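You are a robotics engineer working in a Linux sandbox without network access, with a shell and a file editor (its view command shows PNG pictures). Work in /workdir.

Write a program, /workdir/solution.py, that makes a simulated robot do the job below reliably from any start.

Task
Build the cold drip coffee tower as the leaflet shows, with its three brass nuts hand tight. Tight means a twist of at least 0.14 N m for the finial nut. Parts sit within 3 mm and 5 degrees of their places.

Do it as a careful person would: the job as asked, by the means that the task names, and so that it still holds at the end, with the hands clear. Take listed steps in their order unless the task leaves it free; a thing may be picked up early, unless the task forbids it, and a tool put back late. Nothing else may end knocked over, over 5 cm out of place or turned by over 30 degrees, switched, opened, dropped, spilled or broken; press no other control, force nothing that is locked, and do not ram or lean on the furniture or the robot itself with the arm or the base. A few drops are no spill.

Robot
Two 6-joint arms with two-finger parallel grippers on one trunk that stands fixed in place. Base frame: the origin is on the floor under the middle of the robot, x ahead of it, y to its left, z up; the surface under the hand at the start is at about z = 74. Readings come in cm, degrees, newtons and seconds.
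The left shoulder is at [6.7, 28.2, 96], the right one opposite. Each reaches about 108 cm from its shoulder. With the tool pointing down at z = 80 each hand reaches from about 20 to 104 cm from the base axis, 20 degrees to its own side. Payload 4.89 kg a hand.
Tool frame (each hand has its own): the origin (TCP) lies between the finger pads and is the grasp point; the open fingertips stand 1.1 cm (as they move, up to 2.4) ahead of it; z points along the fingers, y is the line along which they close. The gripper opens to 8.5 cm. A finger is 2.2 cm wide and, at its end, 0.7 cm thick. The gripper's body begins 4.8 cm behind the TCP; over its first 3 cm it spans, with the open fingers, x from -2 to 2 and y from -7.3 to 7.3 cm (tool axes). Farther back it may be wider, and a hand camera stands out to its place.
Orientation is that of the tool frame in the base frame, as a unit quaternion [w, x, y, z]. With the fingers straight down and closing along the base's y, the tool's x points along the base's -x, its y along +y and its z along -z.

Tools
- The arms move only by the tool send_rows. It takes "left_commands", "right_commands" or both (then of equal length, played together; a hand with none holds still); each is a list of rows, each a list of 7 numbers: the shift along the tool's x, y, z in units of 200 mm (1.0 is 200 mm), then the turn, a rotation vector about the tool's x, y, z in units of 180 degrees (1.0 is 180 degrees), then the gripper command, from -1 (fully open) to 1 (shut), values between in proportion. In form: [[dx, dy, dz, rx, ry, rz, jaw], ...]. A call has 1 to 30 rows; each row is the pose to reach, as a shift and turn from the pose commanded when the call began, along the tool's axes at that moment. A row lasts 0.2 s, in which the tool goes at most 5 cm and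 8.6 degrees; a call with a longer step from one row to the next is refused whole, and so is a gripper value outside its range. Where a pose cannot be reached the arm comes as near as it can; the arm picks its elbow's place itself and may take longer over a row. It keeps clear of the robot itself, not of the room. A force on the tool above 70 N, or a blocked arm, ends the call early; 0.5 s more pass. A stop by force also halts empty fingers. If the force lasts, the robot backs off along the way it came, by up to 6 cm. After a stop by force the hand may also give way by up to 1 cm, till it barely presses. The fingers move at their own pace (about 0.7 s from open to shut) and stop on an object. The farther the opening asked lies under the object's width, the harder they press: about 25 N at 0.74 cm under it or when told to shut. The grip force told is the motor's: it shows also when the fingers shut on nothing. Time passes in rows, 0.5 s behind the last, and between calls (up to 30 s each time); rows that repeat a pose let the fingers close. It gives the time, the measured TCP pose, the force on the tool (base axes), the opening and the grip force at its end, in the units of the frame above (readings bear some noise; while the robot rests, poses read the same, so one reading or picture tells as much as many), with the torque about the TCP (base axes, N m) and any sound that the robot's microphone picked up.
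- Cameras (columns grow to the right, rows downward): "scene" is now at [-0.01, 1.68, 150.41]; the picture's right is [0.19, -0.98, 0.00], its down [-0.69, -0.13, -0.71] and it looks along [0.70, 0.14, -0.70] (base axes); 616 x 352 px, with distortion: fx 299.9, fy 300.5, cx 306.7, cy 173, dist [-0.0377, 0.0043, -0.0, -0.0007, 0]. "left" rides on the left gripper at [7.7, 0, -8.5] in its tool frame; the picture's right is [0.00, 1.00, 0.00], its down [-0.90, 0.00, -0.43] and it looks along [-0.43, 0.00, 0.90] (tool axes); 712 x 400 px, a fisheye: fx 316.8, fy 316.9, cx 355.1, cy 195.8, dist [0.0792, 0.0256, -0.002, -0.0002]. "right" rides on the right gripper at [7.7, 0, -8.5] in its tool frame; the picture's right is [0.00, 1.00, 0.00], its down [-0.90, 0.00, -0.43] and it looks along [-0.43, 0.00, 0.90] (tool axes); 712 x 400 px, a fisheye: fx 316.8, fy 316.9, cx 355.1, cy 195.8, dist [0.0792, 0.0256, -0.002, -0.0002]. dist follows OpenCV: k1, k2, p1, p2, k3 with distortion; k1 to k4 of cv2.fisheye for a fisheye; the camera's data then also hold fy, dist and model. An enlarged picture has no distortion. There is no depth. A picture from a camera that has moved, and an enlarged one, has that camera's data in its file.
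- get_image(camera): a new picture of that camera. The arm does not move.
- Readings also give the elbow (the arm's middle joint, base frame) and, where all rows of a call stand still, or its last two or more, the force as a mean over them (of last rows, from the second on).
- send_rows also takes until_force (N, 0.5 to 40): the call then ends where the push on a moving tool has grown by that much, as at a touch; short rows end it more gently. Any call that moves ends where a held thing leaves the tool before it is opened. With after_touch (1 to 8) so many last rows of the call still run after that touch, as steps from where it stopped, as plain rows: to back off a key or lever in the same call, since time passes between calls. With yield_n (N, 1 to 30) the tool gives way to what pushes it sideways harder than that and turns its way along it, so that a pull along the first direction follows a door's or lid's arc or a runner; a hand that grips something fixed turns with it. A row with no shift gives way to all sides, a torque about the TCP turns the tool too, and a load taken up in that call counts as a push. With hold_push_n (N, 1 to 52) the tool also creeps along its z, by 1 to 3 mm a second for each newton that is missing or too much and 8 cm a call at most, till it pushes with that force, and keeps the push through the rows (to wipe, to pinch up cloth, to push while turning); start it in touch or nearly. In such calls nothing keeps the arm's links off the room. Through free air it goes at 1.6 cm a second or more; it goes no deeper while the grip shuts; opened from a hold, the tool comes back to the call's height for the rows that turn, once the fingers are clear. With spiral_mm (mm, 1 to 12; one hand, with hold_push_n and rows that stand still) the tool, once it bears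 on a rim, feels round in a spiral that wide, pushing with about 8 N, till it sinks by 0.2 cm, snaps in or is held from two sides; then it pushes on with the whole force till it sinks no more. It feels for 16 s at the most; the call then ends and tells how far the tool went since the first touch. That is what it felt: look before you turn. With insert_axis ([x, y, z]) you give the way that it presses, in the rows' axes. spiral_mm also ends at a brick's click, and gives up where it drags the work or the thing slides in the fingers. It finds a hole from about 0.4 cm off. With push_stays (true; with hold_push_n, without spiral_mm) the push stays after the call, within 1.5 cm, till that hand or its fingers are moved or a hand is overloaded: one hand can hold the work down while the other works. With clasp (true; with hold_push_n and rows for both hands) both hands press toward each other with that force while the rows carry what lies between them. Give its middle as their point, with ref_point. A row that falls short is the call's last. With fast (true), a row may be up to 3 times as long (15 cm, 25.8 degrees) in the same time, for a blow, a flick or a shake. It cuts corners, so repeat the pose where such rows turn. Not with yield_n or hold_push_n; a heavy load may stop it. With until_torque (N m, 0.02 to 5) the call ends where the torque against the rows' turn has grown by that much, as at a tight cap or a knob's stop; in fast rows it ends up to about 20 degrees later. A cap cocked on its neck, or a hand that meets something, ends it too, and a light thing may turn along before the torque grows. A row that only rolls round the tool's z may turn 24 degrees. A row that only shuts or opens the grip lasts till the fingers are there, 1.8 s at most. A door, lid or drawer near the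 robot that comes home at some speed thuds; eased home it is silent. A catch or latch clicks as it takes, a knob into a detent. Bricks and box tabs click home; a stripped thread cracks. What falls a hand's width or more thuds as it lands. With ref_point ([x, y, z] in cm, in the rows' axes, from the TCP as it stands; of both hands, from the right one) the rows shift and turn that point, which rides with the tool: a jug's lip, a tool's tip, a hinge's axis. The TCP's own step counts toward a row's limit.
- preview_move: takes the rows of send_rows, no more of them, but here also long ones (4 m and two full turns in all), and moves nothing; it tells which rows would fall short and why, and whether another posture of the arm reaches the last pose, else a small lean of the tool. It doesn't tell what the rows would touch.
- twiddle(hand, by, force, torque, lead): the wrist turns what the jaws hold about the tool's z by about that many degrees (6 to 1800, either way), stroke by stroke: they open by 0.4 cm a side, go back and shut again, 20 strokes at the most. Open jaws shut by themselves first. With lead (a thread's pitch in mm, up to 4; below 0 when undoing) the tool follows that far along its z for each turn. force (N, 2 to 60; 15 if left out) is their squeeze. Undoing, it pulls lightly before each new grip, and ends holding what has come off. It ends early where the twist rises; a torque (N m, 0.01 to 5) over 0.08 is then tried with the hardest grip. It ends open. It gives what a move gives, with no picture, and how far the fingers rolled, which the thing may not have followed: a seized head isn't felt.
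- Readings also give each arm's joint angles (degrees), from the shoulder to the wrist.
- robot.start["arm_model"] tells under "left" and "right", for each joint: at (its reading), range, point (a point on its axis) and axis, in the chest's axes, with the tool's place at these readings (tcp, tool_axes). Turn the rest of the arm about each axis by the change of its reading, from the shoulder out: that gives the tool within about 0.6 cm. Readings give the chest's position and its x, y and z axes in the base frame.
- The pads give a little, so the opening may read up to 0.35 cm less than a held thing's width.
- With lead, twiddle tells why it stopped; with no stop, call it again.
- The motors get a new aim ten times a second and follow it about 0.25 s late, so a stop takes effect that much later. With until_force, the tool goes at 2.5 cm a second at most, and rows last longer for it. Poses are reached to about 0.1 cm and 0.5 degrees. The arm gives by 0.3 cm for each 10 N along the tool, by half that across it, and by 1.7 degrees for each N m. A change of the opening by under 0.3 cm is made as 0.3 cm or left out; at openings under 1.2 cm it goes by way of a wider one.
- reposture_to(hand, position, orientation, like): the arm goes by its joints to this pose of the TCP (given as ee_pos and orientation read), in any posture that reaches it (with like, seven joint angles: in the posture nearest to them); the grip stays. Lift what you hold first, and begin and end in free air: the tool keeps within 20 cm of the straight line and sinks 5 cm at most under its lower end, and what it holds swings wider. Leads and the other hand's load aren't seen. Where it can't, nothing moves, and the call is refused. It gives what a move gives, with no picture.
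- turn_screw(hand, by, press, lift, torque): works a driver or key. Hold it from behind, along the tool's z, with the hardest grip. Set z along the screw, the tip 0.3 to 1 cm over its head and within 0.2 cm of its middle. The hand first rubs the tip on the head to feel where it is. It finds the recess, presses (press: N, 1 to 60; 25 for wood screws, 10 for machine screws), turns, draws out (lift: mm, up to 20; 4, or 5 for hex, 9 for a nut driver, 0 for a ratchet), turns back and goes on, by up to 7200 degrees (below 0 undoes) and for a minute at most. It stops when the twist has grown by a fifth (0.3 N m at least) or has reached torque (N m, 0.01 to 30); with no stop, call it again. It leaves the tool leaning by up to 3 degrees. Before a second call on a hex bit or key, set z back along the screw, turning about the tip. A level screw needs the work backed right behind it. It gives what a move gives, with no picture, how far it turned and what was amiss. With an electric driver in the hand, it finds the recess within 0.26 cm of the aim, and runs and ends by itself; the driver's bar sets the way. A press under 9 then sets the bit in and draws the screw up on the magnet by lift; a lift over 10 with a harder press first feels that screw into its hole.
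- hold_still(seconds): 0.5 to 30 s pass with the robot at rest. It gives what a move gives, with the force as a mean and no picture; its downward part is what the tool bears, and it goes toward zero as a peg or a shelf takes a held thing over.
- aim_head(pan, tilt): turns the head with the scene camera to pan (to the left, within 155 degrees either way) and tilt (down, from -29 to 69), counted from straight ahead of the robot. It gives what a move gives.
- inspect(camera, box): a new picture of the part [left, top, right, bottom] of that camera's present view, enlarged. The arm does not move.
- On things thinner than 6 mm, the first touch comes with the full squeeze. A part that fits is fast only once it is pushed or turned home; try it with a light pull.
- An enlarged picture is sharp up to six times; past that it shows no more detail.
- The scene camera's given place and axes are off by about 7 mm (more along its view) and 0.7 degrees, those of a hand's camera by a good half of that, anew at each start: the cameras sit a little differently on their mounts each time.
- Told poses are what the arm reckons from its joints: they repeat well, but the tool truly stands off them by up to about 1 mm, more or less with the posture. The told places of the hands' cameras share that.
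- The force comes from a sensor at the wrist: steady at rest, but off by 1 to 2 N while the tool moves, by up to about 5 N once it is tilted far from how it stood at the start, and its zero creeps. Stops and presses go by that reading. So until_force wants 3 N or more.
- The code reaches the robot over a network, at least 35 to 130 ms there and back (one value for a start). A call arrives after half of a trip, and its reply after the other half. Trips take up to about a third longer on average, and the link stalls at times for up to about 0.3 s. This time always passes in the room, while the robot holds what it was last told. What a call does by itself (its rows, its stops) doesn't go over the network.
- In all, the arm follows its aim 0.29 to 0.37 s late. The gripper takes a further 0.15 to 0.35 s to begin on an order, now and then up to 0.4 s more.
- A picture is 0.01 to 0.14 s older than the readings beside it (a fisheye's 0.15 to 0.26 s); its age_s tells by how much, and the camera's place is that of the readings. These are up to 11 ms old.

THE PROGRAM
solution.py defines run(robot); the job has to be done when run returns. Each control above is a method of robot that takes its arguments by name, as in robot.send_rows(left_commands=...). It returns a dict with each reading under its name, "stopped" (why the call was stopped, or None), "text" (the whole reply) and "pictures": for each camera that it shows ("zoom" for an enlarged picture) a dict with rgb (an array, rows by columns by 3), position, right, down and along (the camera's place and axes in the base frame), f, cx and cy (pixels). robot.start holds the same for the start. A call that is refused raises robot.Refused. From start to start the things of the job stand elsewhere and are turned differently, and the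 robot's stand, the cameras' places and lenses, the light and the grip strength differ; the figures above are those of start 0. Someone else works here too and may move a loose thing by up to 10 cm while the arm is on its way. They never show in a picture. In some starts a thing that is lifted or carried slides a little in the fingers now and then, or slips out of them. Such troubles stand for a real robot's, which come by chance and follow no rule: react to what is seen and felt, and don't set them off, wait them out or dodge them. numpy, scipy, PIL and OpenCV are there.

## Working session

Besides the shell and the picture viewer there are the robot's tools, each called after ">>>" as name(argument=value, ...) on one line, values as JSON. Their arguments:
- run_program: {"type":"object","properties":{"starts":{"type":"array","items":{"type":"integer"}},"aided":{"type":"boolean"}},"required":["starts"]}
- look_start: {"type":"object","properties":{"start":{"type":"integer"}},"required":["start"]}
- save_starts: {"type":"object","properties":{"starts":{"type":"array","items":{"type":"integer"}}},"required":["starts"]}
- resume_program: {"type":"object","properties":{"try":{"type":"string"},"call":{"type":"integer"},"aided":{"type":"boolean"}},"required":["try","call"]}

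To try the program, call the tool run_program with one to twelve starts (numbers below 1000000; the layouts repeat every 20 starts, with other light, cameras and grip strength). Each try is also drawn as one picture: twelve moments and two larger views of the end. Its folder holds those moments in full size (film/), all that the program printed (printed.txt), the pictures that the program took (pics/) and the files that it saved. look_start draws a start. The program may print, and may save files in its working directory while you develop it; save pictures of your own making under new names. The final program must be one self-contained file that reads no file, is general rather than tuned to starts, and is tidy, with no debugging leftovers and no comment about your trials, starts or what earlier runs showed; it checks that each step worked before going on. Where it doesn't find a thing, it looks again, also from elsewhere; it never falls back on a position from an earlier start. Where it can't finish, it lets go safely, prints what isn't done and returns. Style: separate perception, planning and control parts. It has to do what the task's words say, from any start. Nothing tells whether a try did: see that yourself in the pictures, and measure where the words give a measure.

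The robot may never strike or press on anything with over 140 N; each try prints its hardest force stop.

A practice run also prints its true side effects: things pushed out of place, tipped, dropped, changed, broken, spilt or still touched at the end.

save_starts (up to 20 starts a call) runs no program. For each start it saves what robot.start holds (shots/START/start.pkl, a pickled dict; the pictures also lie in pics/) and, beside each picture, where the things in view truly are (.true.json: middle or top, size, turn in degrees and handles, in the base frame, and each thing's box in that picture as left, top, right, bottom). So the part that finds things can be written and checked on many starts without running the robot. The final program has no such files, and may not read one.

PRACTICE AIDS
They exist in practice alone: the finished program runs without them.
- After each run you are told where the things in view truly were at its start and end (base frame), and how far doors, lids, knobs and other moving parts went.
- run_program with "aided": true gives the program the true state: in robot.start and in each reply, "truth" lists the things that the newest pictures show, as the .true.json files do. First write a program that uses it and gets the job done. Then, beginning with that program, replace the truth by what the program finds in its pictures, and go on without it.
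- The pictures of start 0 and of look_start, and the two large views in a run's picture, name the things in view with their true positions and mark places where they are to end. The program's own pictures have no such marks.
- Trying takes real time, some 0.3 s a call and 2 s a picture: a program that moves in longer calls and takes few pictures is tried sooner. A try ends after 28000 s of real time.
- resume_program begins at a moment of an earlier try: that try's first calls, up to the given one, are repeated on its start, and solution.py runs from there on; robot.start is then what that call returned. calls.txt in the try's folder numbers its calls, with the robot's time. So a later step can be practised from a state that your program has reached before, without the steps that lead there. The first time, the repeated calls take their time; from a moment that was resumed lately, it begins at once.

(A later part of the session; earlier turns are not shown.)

View /tmp/a.png

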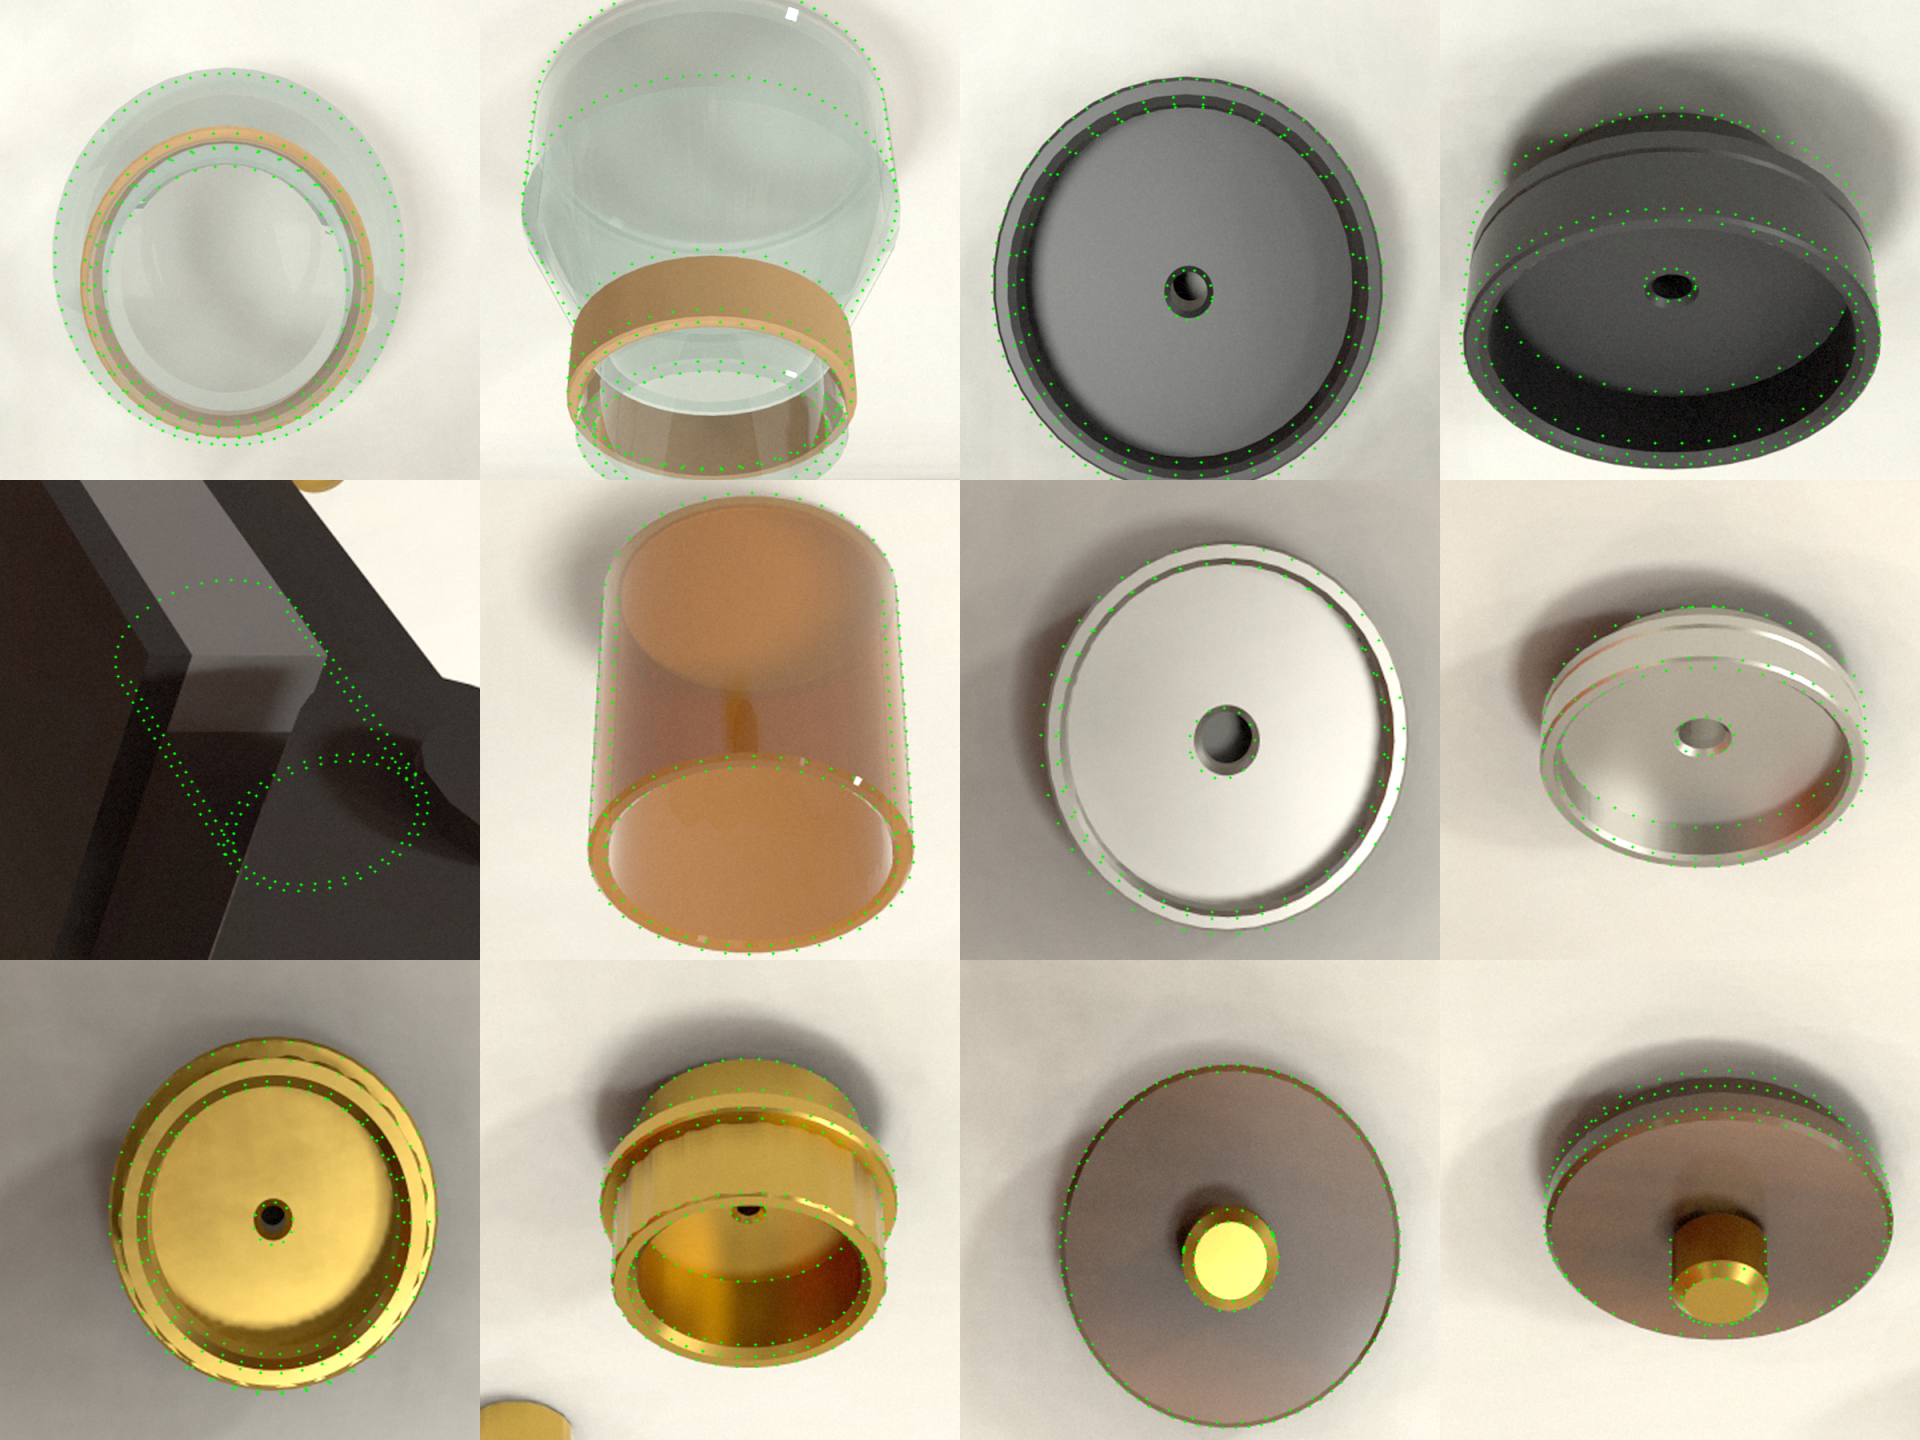

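```bash
cd /workdir; ls; ls dev dev/src; wc dev/src/*; cat dev/src/00_head.py dev/src/10_models.py
```

```text
dev
pics
runs
shots
solution.py
start0
dev:
base.py
cal1.npy
dimfit.py
e1.py
lib.py
meas.py
mont.py
show.py
src
survey_mounts.pkl

dev/src:
00_head.py
10_models.py
20_camera.py
30_find.py
40_arm.py
   85   266  2229 dev/src/00_head.py
  185  1270  9321 dev/src/10_models.py
  223  1478 11812 dev/src/20_camera.py
   87   501  4036 dev/src/30_find.py
   61   405  3262 dev/src/40_arm.py
  641  3920 30660 total
"""Builds the cold drip coffee tower in the order of its leaflet.

Parts of this file: geometry, part models, perception, planning, control, the job.
Lengths are in cm, angles in degrees, and a pose is a 4 x 4 matrix in the base frame.
"""
import itertools
import math
from dataclasses import dataclass, field
from functools import cached_property

import cv2
import numpy as np
from scipy.spatial.transform import Rotation

# ======================================================================================
# Geometry
# ======================================================================================

HANDS = ("left", "right")
TABLE_Z = 74.0
UP = np.array([0.0, 0.0, 1.0])


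def shift(x=0.0, y=0.0, z=0.0):
    pose = np.eye(4)
    pose[:3, 3] = x, y, z
    return pose


def turn(x=0.0, y=0.0, z=0.0):
    """The pose that turns by this rotation vector."""
    pose = np.eye(4)
    pose[:3, :3] = cv2.Rodrigues(np.radians([x, y, z]))[0]
    return pose


def step(values):
    """The pose made of three shifts and a rotation vector."""
    return shift(*values[:3]) @ turn(*values[3:])


def step_values(pose):
    return np.r_[pose[:3, 3], Rotation.from_matrix(pose[:3, :3]).as_rotvec(degrees=True)]


def inverse(pose):
    return np.linalg.inv(pose)


def carry(pose, points):
    """Points of a frame, given in the frame that holds its pose (or its stack of poses)."""
    return points @ np.swapaxes(pose[..., :3, :3], -1, -2) + pose[..., None, :3, 3]


def place_of(pose):
    return pose[..., :3, 3]


def yaw_of(pose):
    return math.degrees(math.atan2(pose[1, 0], pose[0, 0]))


def tilt_of(pose):
    return math.degrees(math.acos(np.clip(pose[2, 2], -1, 1)))


def level(pose):
    """The upright pose at the same place and yaw."""
    return shift(*place_of(pose)) @ turn(z=yaw_of(pose))


def apart(a, b):
    """The level distance between two poses."""
    return float(np.linalg.norm(a[:2, 3] - b[:2, 3]))


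def unit(vectors):
    return vectors / np.maximum(np.linalg.norm(vectors, axis=-1, keepdims=True), 1e-9)


def pointing_down(yaw=0.0, pitch=0.0):
    """Tool turn: fingers down, leaning by pitch toward the heading yaw, camera behind them."""
    return turn(z=yaw) @ turn(y=180 - pitch)


# ======================================================================================
# Part models
# ======================================================================================

TABLE, BLACK, WALNUT, BEECH, BRASS, AMBER, GLASS, STEEL, CHINA = range(9)


class Shape:
    """What a camera can see of a solid: points on its edges and faces, and its triangles.

    An edge row holds a point, the edge's direction, the normals of its two faces and
    whether it is sharp. A face row holds a point, its normal, its material and its area.
    """

    def __init__(self, edges=(), faces=(), triangles=()):
        self.edges = np.array(edges, float).reshape(-1, 13)
        self.faces = np.array(faces, float).reshape(-1, 8)
        self.triangles = np.array(triangles, float).reshape(-1, 3, 3)

    def __add__(self, other):
        return Shape(np.r_[self.edges, other.edges], np.r_[self.faces, other.faces],
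                     np.r_[self.triangles, other.triangles])

    def at(self, pose):
        edges, faces, rot = self.edges.copy(), self.faces.copy(), pose[:3, :3]
        edges[:, :12] = (edges[:, :12].reshape(-1, 3) @ rot.T).reshape(-1, 12)
        faces[:, :6] = (faces[:, :6].reshape(-1, 3) @ rot.T).reshape(-1, 6)
        edges[:, :3] += place_of(pose)
        faces[:, :3] += place_of(pose)
        return Shape(edges, faces, carry(pose, self.triangles))


def spread(a, b, spacing):
    count = max(1, round(np.linalg.norm(b - a) / spacing))
    return [a + (b - a) * (k + 0.5) / count for k in range(count)]


def edge_rows(a, b, first, second, sharp=True, spacing=0.3):
    return [np.r_[point, unit(b - a), first, second, sharp] for point in spread(a, b, spacing)]


def swept(rings, materials, smooth, solid=True):
    """The skin over a stack of closed rings of corners, listed from the underside on."""
    edges, faces, triangles = [], [], []
    lower, upper = rings[:-1], rings[1:]
    lower_next, upper_next = np.roll(lower, -1, 1), np.roll(upper, -1, 1)
    normals = unit(np.cross(upper_next - lower, upper - lower_next))
    for i, j in np.ndindex(normals.shape[:2]):
        a, b, c, d, normal = lower[i, j], lower_next[i, j], upper_next[i, j], upper[i, j], normals[i, j]
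        if i and j % max(1, round(0.2 / max(np.linalg.norm(b - a), 0.02))) == 0:
            edges += edge_rows(a, b, normals[i - 1, j], normal, normals[i - 1, j] @ normal < 0.95)
        if abs(normal[2]) < 0.95:
            edges += edge_rows(a, d, normals[i, j - 1], normal, not smooth)
        if solid and materials[i] not in (GLASS, AMBER):
            triangles += [(a, b, c), (a, c, d)]
        if not smooth or j % 2:
            lines = spread(np.r_[a, b], np.r_[d, c], 1.0)
            for line in lines:
                points = spread(line[:3], line[3:], 0.8)
                area = np.linalg.norm(line[3:] - line[:3]) * np.linalg.norm(d - a) * (1 + smooth)
                faces += [np.r_[p, normal, materials[i], area / len(lines) / len(points)] for p in points]
    return Shape(edges, faces, triangles)


def lathe(profile, material, solid=True):
    """A round body from its outline of (radius, height) corners."""
    angles = np.linspace(0, 2 * np.pi, 40, endpoint=False)
    rings = [np.c_[r * np.cos(angles), r * np.sin(angles), np.full(40, z)] for r, z in profile]
    return swept(np.array(rings), [material] * len(rings), True, solid)


def block(width, depth, profile, material):
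    """A square-cornered body from its outline of (inset, height) corners, closed at both ends."""
    signs = np.array([[1, -1], [1, 1], [-1, 1], [-1, -1]])
    halves = [(0, 0, profile[0][1])] + [(width / 2 - e, depth / 2 - e, z) for e, z in profile]
    halves.append((0, 0, profile[-1][1]))
    rings = [np.c_[signs * (x, y), np.full(4, z)] for x, y, z in halves]
    return swept(np.array(rings), [material] * len(rings), False)


def slab(width, depth, low, high, material):
    return block(width, depth, [(0, low), (0, high)], material)


def drawn(corners, normal=UP):
    """A closed line on a flat face: the rim of a hole, or print."""
    corners = np.array(corners, float)
    return Shape([row for a, b in zip(corners, np.roll(corners, -1, 0))
                  for row in edge_rows(a, b, normal, normal)])


def rectangle(x0, y0, x1, y1, z=0.0):
    return drawn([(x0, y0, z), (x1, y0, z), (x1, y1, z), (x0, y1, z)])


def tenon(low, high, material):
    return block(1.0, 1.0, [(0, low), (0, high - 0.25), (0.11, high)], material)


def total(shapes):
    return sum(shapes, Shape())


# The foot and the shelves have their origin on the tower's axis; the columns stand round it.
POSTS = [shift(0, 6.25), shift(-5.41, -3.125), shift(5.41, -3.125)]
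FOOT_MIDDLE, SHELF_MIDDLE = shift(y=0.98), shift(y=1.5)
RACK_SEATS = [("long column" if y > 0 else "studded column", shift(x, y, 1.0))
              for y in (3.0, -3.0) for x in (-5.2, 0.0, 5.2)]
LEAFLET_FACE = shift(-15, -2.3) @ turn(x=61)


def foot_shape():
    arc = [(0.19 * (1 - math.sin(a)), 0.19 * (1 - math.cos(a))) for a in np.radians(np.arange(0, 91, 15))]
    outline = [(inset, 0.42 + rise) for inset, rise in arc] + [(inset, 2 - rise) for inset, rise in arc[::-1]]
    plate = block(16, 14.6, outline, BLACK).at(FOOT_MIDDLE)
    ring = lathe([(4.19, 2), (4.18, 2), (4.18, 2.42), (4.1, 2.5), (3.94, 2.3), (3.94, 2), (3.93, 2)], BRASS)
    return plate + ring + total(tenon(2, 3.5, BRASS).at(post) for post in POSTS)


def shelf_shape():
    shape = slab(14.4, 13, 0, 1.2, WALNUT).at(SHELF_MIDDLE)
    shape.faces = shape.faces[np.hypot(shape.faces[:, 0], shape.faces[:, 1]) > 2.3]
    angles = np.linspace(0, 2 * np.pi, 40, endpoint=False)
    bore = drawn(np.c_[2.07 * np.cos(angles), 2.07 * np.sin(angles), np.full(40, 1.2)])
    return shape + bore + total(rectangle(-0.59, -0.59, 0.59, 0.59, 1.2).at(post) for post in POSTS)


def leaflet_shape():
    """The card's front, with the two darkest pictures of its print. The origin is under the larger."""
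    face = rectangle(-21, 0.2, 21, 30)
    for left, right in ((11.4, 18.9), (3.6, 6.8)):
        face += slab(right - left, 6.6, -0.01, 0, WALNUT).at(shift((left + right) / 2, 4.8))
    return face.at(LEAFLET_FACE)


SHAPES = {
    "leaflet": leaflet_shape(),
    "foot": foot_shape(),
    "shelf": shelf_shape(),
    "long column": slab(2, 2, 0, 12, WALNUT) + tenon(12, 14.5, WALNUT),
    "studded column": (slab(2, 2, 0, 10, WALNUT) + tenon(10, 11.1, BRASS)
                       + lathe([(0.3, 11.1), (0.3, 12.3), (0.22, 12.4), (0, 12.4)], BRASS)),
    "carafe": (lathe([(0, 0), (3.8, 0), (3.8, 2.7), (2.35, 5.8)], GLASS)
               + lathe([(2.35, 7.2), (2.35, 8), (2.07, 8), (2.07, 7.2)], GLASS)
               + lathe([(2.35, 5.8), (2.58, 5.8), (2.58, 7.1), (2.35, 7.2), (2.35, 5.8)], BEECH)),
    "funnel": lathe([(0, 0), (1.85, 0), (1.95, 0.1), (1.95, 0.9), (2.7, 0.9), (2.7, 2), (2.5, 2),
                     (0.45, 0.9), (0.45, 0)], CHINA),
    "filter holder": lathe([(0, 0), (1.8, 0), (1.95, 0.15), (1.95, 1.4), (3, 1.4), (3, 3.1), (2.78, 3.1),
                            (2.7, 2.9), (2.7, 1.9), (0.38, 1.9), (0.3, 1.4)], BLACK),
    "filter disc": lathe([(0, 0), (2.45, 0), (2.55, 0.1), (2.55, 0.3), (2.45, 0.4), (0.6, 0.4), (0.6, 2.1),
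                          (0.5, 2.2), (0, 2.2)], STEEL),
    "barrel": lathe([(2.35, 0), (2.6, 0), (2.6, 5.8), (2.35, 5.8), (2.35, 0)], AMBER),
    "spreader": lathe([(0, 0), (2.1, 0), (2.2, 0.1), (2.2, 0.6), (2.7, 0.6), (2.7, 1.7), (2.47, 1.7),
                       (2.47, 1.0), (0.5, 1.0), (0.4, 0.6)], STEEL),
    "nut": lathe([(0, 0), (1.1, 0), (1.1, 1.4), (1.05, 1.8), (0.7, 2.4), (0, 2.7)], BRASS),
    "valve": lathe([(0, 0), (1.8, 0), (1.95, 0.15), (1.95, 1.4), (2.5, 1.4), (2.5, 1.8), (2.25, 1.8),
                    (2.25, 3.4), (1.98, 3.4), (1.9, 3.2), (1.9, 1.8), (0.3, 1.8), (0.2, 1.4)], BRASS),
    "water glass": lathe([(0, 0), (1.8, 0), (1.8, 1.8), (2.95, 2.8), (2.95, 9.0), (2.65, 9.0),
                          (2.65, 2.8), (0.4, 2.8)], GLASS),
    "lid": (lathe([(0, 0), (2.5, 0), (2.5, 0.8), (2.95, 0.8), (2.95, 1.3), (2.85, 1.4), (0, 1.4)], WALNUT)
            + lathe([(0.8, 1.4), (0.8, 2.75), (0.62, 2.9), (0, 2.9)], BRASS)),
}
SHAPES["rack"] = slab(15.4, 10.4, 0, 1, BEECH) + total(SHAPES[kind].at(seat) for kind, seat in RACK_SEATS)


def finger_reach(opening):
    """How far the fingertips stand ahead of the TCP."""
    return float(np.interp(opening, [2.0, 3.4, 5.3, 6.5, 8.5], [2.45, 2.4, 2.1, 1.9, 1.1]))


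def finger_spheres(opening):
    """Spheres (x, y, z, radius) that fill the finger on the tool's +y side and its links."""
    pad, tip = opening / 2, finger_reach(opening)
    end = [(x, pad + 0.38, tip - 0.38, 0.38) for x in (-0.72, 0, 0.72)]
    shaft = [(x, pad + 0.7, tip - back, 0.72) for x in (-0.5, 0.5) for back in (1.2, 1.9, 2.6, 3.3)]
    links = np.linspace((0, pad + 1.6, tip - 5.2, 1.6), (0, 5.2, -7.8, 2.0), 4)
    return np.array(end + shaft + list(links))


def hand_spheres(opening):
    """Spheres that fill the gripper, its camera and its mount, in the tool's frame."""
    finger = finger_spheres(opening)
    body = [(0, -2, -6.8, 2.1), (0, 2, -6.8, 2.1), (-3.6, 0, -10, 2.2), (5, 0, -11, 1.8), (8.1, 0, -9.8, 2.2),
            (0, 0, -12.5, 4.3), (0, 0, -16.5, 4.3), (0, 0, -20.5, 4.5)]
    return np.r_[finger, finger * (1, -1, 1, 1), body]
```

```bash
cd /workdir; cat dev/src/20_camera.py dev/src/30_find.py
```

```text
# ======================================================================================
# Perception
# ======================================================================================

# A tone is log green, log red over green and log blue over green, each less that of the table.
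# Each material has its mean tone, and its spreads in lightness, in saturation and in hue.
TONES = {
    TABLE: ((-0.04, 0.003, -0.002), (0.18, 0.03, 0.02)),
    BLACK: ((-1.3, 0.0, 0.035), (0.7, 0.06, 0.05)),
    WALNUT: ((-1.0, 0.22, -0.13), (0.7, 0.17, 0.05)),
    BEECH: ((-0.45, 0.21, -0.3), (0.4, 0.17, 0.05)),
    BRASS: ((-0.5, 0.25, -0.85), (0.9, 0.5, 0.1)),
    AMBER: ((-0.72, 0.3, -0.27), (0.28, 0.2, 0.05)),
    GLASS: ((-0.27, -0.055, -0.015), (0.22, 0.036, 0.03)),
    STEEL: ((-0.25, 0.01, -0.012), (0.4, 0.04, 0.025)),
    CHINA: ((0.05, 0.012, -0.018), (0.12, 0.02, 0.015)),
}


def hidden(points, eye, triangles):
    """Which of the points lie behind a triangle, seen from the eye."""
    corners = np.swapaxes(triangles - eye, 1, 2)
    corners = corners[np.abs(np.linalg.det(corners)) > 1e-5]
    if not len(corners) or not len(points):
        return np.zeros(len(points), bool)
    solve = np.linalg.inv(corners).astype(np.float32)
    rays = (points - eye).astype(np.float32)
    a, b, c = (rays @ solve[:, k].T for k in range(3))
    reach = np.linalg.norm(rays, axis=1, keepdims=True)
    return ((a >= 0) & (b >= 0) & (c >= 0) & (a + b + c > reach / (reach - 0.07))).any(1)


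def seen_edges(shape, eye, screens=()):
    """The edge rows that show from the eye: outlines and sharp edges that nothing covers."""
    edges = shape.edges
    view = eye - edges[:, :3]
    first, second = (edges[:, 6:9] * view).sum(1) > 0, (edges[:, 9:12] * view).sum(1) > 0
    edges = edges[(first != second) | (first & (edges[:, 12] > 0))]
    return edges[~hidden(edges[:, :3], eye, np.concatenate([shape.triangles, *screens]))]


def seen_faces(shape, eye, count):
    """So many face rows that show from the eye, spread evenly over the picture of the shape."""
    faces = shape.faces
    areas = faces[:, 7] * np.maximum((faces[:, 3:6] * unit(eye - faces[:, :3])).sum(1), 0)
    areas[areas > 0] *= ~hidden(faces[areas > 0, :3], eye, shape.triangles)
    areas *= np.where(faces[:, 6] == BRASS, 3, 1)
    return faces[np.searchsorted(np.cumsum(areas), (np.arange(count) + 0.5) / count * areas.sum())]


def sample(image, pixels):
    return cv2.remap(image, pixels.astype(np.float32), None, cv2.INTER_LINEAR)


class View:
    """An enlarged picture from a hand camera, with the tool's pose when it was taken."""

    def __init__(self, picture, tool, opening, mount=np.eye(4)):
        rgb = np.asarray(picture["rgb"], np.float32)
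        self.size = rgb.shape[1::-1]
        self.smooth = cv2.GaussianBlur(rgb, (0, 0), 1.1)
        self.focal, self.centre = picture["f"], np.array([picture["cx"], picture["cy"]], float)
        self.told = shift(*picture["position"])
        self.told[:3, :3] = np.column_stack([picture[axis] for axis in ("right", "down", "along")])
        self.tool = tool
        self.remount(mount)
        self.clear = self.past_fingers(opening)

    def remount(self, mount):
        """Allows for the camera sitting off its told place by this pose, in the tool's frame."""
        self.pose = self.tool @ mount @ inverse(self.tool) @ self.told
        self.eye = place_of(self.pose)

    def pixels(self, points):
        local = (points - self.eye) @ self.pose[:3, :3]
        return local[..., :2] / np.maximum(local[..., 2:], 1e-3) * self.focal + self.centre

    def past_fingers(self, opening):
        """A map that is 1 where the fingers leave the picture free."""
        clear = np.zeros(self.size[::-1], np.uint8)
        clear[3:-3, 3:-3] = 1
        pad, tip = opening / 2, finger_reach(opening)
        for side in (-1, 1):
            corners = [(x, side * y, z) for x in (-1.25, 1.25) for y, z in (
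                (pad - 0.08, tip + 0.1), (pad + 1.3, tip + 0.1), (pad - 0.08, -3), (pad + 3.3, -3))]
            outline = self.pixels(carry(self.tool, np.array(corners))).astype(np.int32)
            cv2.fillConvexPoly(clear, cv2.convexHull(outline), 0)
        return clear.astype(np.float32)

    def shows(self, points):
        return sample(self.clear, self.pixels(points)[None])[0] > 0.5 if len(points) else np.zeros(0, bool)

    @cached_property
    def tones(self):
        logs = np.log(self.smooth + 4)
        tones = np.dstack([logs[..., 1], logs[..., 0] - logs[..., 1], logs[..., 2] - logs[..., 1]])
        small = cv2.resize(tones, None, fx=1 / 8, fy=1 / 8, interpolation=cv2.INTER_AREA)
        table = np.median(small[small[..., 0] >= np.percentile(small[..., 0], 75)], axis=0)
        for _ in range(2):
            plain = ((small - table)[..., 0] > -0.35) & (np.abs(small - table)[..., 1:].max(-1) < 0.05)
            sums = cv2.GaussianBlur(np.dstack([small * plain[..., None], plain]), (0, 0), 7)
            table = (sums[..., :3] + 0.01 * table) / (sums[..., 3:] + 0.01)
        return tones - cv2.resize(table, self.size)

    @cached_property
    def likeness(self):
        """For each material, a map from 0 to 1 of how much each pixel looks like it."""
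        maps = {}
        for material, (mean, spreads) in TONES.items():
            a, b = unit(np.array(mean[1:]))
            axes = np.array([[1, 0, 0], [0, a, b], [0, -b, a]]) / np.array(spreads)[:, None]
            misses = cv2.transform(self.tones, np.c_[axes, -axes @ mean])
            maps[material] = self.clear / (1 + cv2.transform(misses * misses, np.ones((1, 3))) ** 2)
        return maps

    @cached_property
    def ridges(self):
        """A map of the edges, each as the cosine and sine of twice its normal's angle."""
        logs = np.log(self.smooth + 20)
        dx, dy = cv2.Sobel(logs, -1, 1, 0, scale=1 / 8), cv2.Sobel(logs, -1, 0, 1, scale=1 / 8)
        double = np.dstack([(dx * dx - dy * dy).mean(2), (2 * dx * dy).mean(2)])
        strength = np.sqrt(np.linalg.norm(double, axis=2, keepdims=True))
        around = cv2.GaussianBlur(strength, (0, 0), 2.5)[..., None]
        crest = np.clip(1.6 * (strength - 0.7 * around) / (around + 0.009), 0, 1)
        ridges = double / (strength ** 2 + 1e-9) * crest * self.clear[..., None]
        return 1.3 * cv2.GaussianBlur(ridges, (0, 0), 1.0)

    def traced(self, points, poses):
        """The pixels of a shape's points at each of a stack of poses."""
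        cameras = (inverse(self.pose) @ poses)[:, :3].astype(np.float32)
        local = cameras.reshape(-1, 4) @ np.c_[points, np.ones(len(points))].T.astype(np.float32)
        x, y, z = np.moveaxis(local.reshape(len(poses), 3, -1), 1, 0)
        scale = np.float32(self.focal) / np.maximum(z, 1e-3)
        return np.stack([x * scale + float(self.centre[0]), y * scale + float(self.centre[1])], -1)

    def colour_match(self, faces, poses):
        """How well the faces' materials fit the picture at each pose, and the share of them in view."""
        pixels = self.traced(faces[:, :3], poses)
        fit = sum(sample(self.likeness[material], pixels[:, faces[:, 6] == material]).sum(1)
                  for material in np.unique(faces[:, 6])) / len(faces)
        in_view = sample(self.clear, pixels).mean(1)
        return fit / np.maximum(in_view, 0.5), in_view

    def match(self, edges, faces, poses):
        """How well edges and faces together fit the picture at each pose, and the share in view."""
        pixels = self.traced(edges[:, :3], poses)
        dx, dy = np.moveaxis(self.traced(edges[:, :3] + 0.05 * edges[:, 3:6], poses) - pixels, -1, 0)
        ridge = sample(self.ridges, pixels)
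        along = (ridge[..., 0] * (dy * dy - dx * dx) - ridge[..., 1] * 2 * dx * dy) / (dx * dx + dy * dy + 1e-9)
        lines = np.maximum(along.mean(1), 0) / np.maximum(sample(self.clear, pixels).mean(1), 0.5)
        colour, in_view = self.colour_match(faces, poses)
        return lines * (0.15 + colour), in_view

    def normals(self, points, directions):
        along = unit(self.pixels(points + 0.01 * directions) - self.pixels(points))
        return np.c_[-along[:, 1], along[:, 0]]

    def nearest_edges(self, pixels, normals, window):
        """For each pixel, the way along its normal to the likeliest edge, or NaN if none shows."""
        offsets = np.arange(-window - 2, window + 3)
        along = np.c_[normals[:, 1], -normals[:, 0]]
        lines = []
        for side in (-2.0, 0.0, 2.0):
            grid = (pixels + side * along)[:, None] + offsets[:, None] * normals[:, None]
            lines.append(cv2.remap(self.smooth, grid.astype(np.float32), None, cv2.INTER_LINEAR,
                                   borderMode=cv2.BORDER_REPLICATE))
        profile = sum(lines) / 3
        slope = np.linalg.norm(profile[:, 2:] - profile[:, :-2], axis=2) / 2
        sideways = np.linalg.norm(lines[2] - lines[0], axis=2)[:, 2:-2] / 4
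        before, here, after = slope[:, :-2], slope[:, 1:-1], slope[:, 2:]
        peaks = (here >= before) & (here > after) & (here > 1.2) & (here > 1.8 * sideways)
        merit = peaks * here / (here + 4) * np.exp(-0.5 * (offsets[2:-2] / (0.6 * window)) ** 2)
        rows, best = np.arange(len(pixels)), merit.argmax(1)
        a, b, c = before[rows, best], here[rows, best], after[rows, best]
        found = offsets[2:-2][best] + 0.5 * (a - c) / np.minimum(a - 2 * b + c, -1e-6)
        return np.where(merit[rows, best] > 0, found, np.nan)


def adjust(scene, spreads, windows):
    """Finds the values for which the edges of shapes lie on the edges in pictures.

    scene(values) lists (view, shape, pose, screens); spreads tell how far each value is
    expected from zero; windows are the search widths of the rounds, in cm. Returns the values
    and the share of the visible edge points that found their edge.
    """
    spreads = np.array(spreads, float)
    values, share = np.zeros(len(spreads)), 0.0
    for window in windows:
        matches, shown = [], 0
        for view, shape, pose, screens in scene(values):
            back = inverse(pose)
            edges = seen_edges(shape, carry(back, view.eye[None])[0], [carry(back, s) for s in screens])
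            edges = edges[view.shows(carry(pose, edges[:, :3]))]
            points = carry(pose, edges[:, :3])
            pixels, normals = view.pixels(points), view.normals(points, edges[:, 3:6] @ pose[:3, :3].T)
            offsets = np.zeros(0)
            if len(edges):
                scale = view.focal / np.linalg.norm(points - view.eye, axis=1).mean()
                offsets = view.nearest_edges(pixels, normals, max(2, round(window * scale)))
            good = ~np.isnan(offsets)
            matches.append((edges[good, :3], normals[good], (pixels * normals).sum(1)[good] + offsets[good]))
            shown += len(edges)

        def misses(trial):
            return np.concatenate([(view.pixels(carry(pose, points)) * normals).sum(1) - aims
                                   for (view, _, pose, _), (points, normals, aims) in zip(scene(trial), matches)])

        miss = misses(values)
        if len(miss) < 8:
            return values, 0.0
        slopes = np.column_stack([(misses(values + 1e-3 * row) - miss) / 1e-3 for row in np.eye(len(values))])
        change = np.zeros(len(values))
        for _ in range(6):
            rest = miss + slopes @ change
            width = max(0.7, 1.2 * np.median(np.abs(rest)))
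            weights = 0.1 / (width ** 2 + rest ** 2)
            normal = slopes.T @ (slopes * weights[:, None]) + np.diag(spreads ** -2)
            change = -np.linalg.solve(normal, slopes.T @ (weights * miss) + values / spreads ** 2)
        values = values + change
        share = (np.abs(miss + slopes @ change) < 1.8).sum() / max(shown, 40)
    return values, share


ANGULAR = ("foot", "shelf", "rack", "leaflet", "long column", "studded column")
STOCK = {"foot": 1, "rack": 1, "shelf": 2, "leaflet": 1, "carafe": 1, "funnel": 1, "filter holder": 1,
         "filter disc": 1, "barrel": 1, "spreader": 1, "nut": 3, "valve": 1, "water glass": 1, "lid": 1}
REST_HEIGHT = 1.4


@dataclass
class Sighting:
    kind: str
    pose: np.ndarray
    score: float


def thinned(rows, count):
    return rows[np.linspace(0, len(rows) - 1, min(count, len(rows))).astype(int)]


def pose_grid(xs, ys, z=0.0):
    poses = np.zeros((len(xs), len(ys), 4, 4)) + shift(z=z)
    poses[..., 0, 3], poses[..., 1, 3] = np.meshgrid(xs, ys, indexing="ij")
    return poses


def in_batches(function, poses, size=4000):
    return np.concatenate([function(poses[k:k + size]) for k in range(0, len(poses), size)])


def summits(scores, width, least):
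    """Where a map is highest within so many cells."""
    return (scores >= cv2.dilate(scores, np.ones((width, width)))) & (scores > least)


def guesses(view, kind, xs, ys):
    """The likeliest standing poses of a kind of thing on a grid of places, by one picture."""
    shape, overhead = SHAPES[kind], np.array([0.0, 0.0, 45.0])
    edges, faces = thinned(seen_edges(shape, overhead), 90 if kind in ANGULAR else 48), seen_faces(shape, overhead, 20)
    grid = pose_grid(xs, ys, TABLE_Z + (REST_HEIGHT - 0.3 if kind == "shelf" else 0))
    worth = sample(view.clear, view.pixels(place_of(grid))) > 0.5
    if kind in ANGULAR and worth.any():
        colour = np.zeros(worth.shape, np.float32)
        colour[worth] = in_batches(lambda poses: view.colour_match(faces, poses)[0], grid[worth])
        worth &= cv2.dilate(summits(colour, 25, 0.3).astype(np.uint8), np.ones((11, 11))) > 0
    if not worth.any():
        return []
    yaws = np.arange(0, 360, 4) if kind in ANGULAR else np.zeros(1)
    poses = (grid[worth][:, None] @ turns(2, yaws)).reshape(-1, 4, 4)
    scores = in_batches(lambda poses: view.match(edges, faces, poses)[0], poses)
    found = []
    while len(found) < (10 if kind in ANGULAR else 6) and scores.max() > 0.07:
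        best = poses[scores.argmax()]
        found.append(Sighting(kind, best, scores.max()))
        scores[alike(poses, best)] = 0
    return found


def alike(poses, pose):
    return (np.linalg.norm(place_of(poses) - place_of(pose), axis=-1) < 1.8) & (poses[..., :3, 0] @ pose[:3, 0] > 0.9)


def weighed(views, kind, pose):
    """Rates a guess by every picture that shows it, each allowed to be a little off."""
    offsets, yaws = np.linspace(-0.9, 0.9, 13), (-4, -2, 0, 2, 4) if kind in ANGULAR else (0,)
    nearby = (pose_grid(offsets, offsets)[:, :, None] @ turns(2, yaws)).reshape(-1, 4, 4)
    scores, weights, poses = [0.0], [0.1], [pose]
    for view in views:
        if view.shows(carry(pose, thinned(SHAPES[kind].faces, 20)[:, :3])).mean() > 0.4:
            eye = carry(inverse(pose), view.eye[None])[0]
            edges, faces = thinned(seen_edges(SHAPES[kind], eye), 160), seen_faces(SHAPES[kind], eye, 40)
            score, in_view = view.match(edges, faces, pose @ nearby)
            best = score.argmax()
            scores.append(score[best])
            weights.append(in_view[best] ** 2)
            poses.append(pose @ nearby[best])
    trust = np.array(weights) * np.array(scores) ** 2 + 1e-9
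    return Sighting(kind, level(np.average(poses, axis=0, weights=trust)), np.average(scores, weights=weights))


def sightings(views, kind, low, high):
    """Every place between two corners on the table where a kind of thing may stand, best first."""
    xs, ys = (np.arange(a, b, 0.4 if kind in ANGULAR else 0.3) for a, b in zip(low, high))
    kept = []
    for guess in sorted((g for view in views for g in guesses(view, kind, xs, ys)), key=lambda g: -g.score):
        if len(kept) < 6 + 4 * STOCK.get(kind, 1) and not any(alike(guess.pose, other.pose) for other in kept):
            kept.append(guess)
    return sorted((weighed(views, kind, guess.pose) for guess in kept), key=lambda s: -s.score)
```

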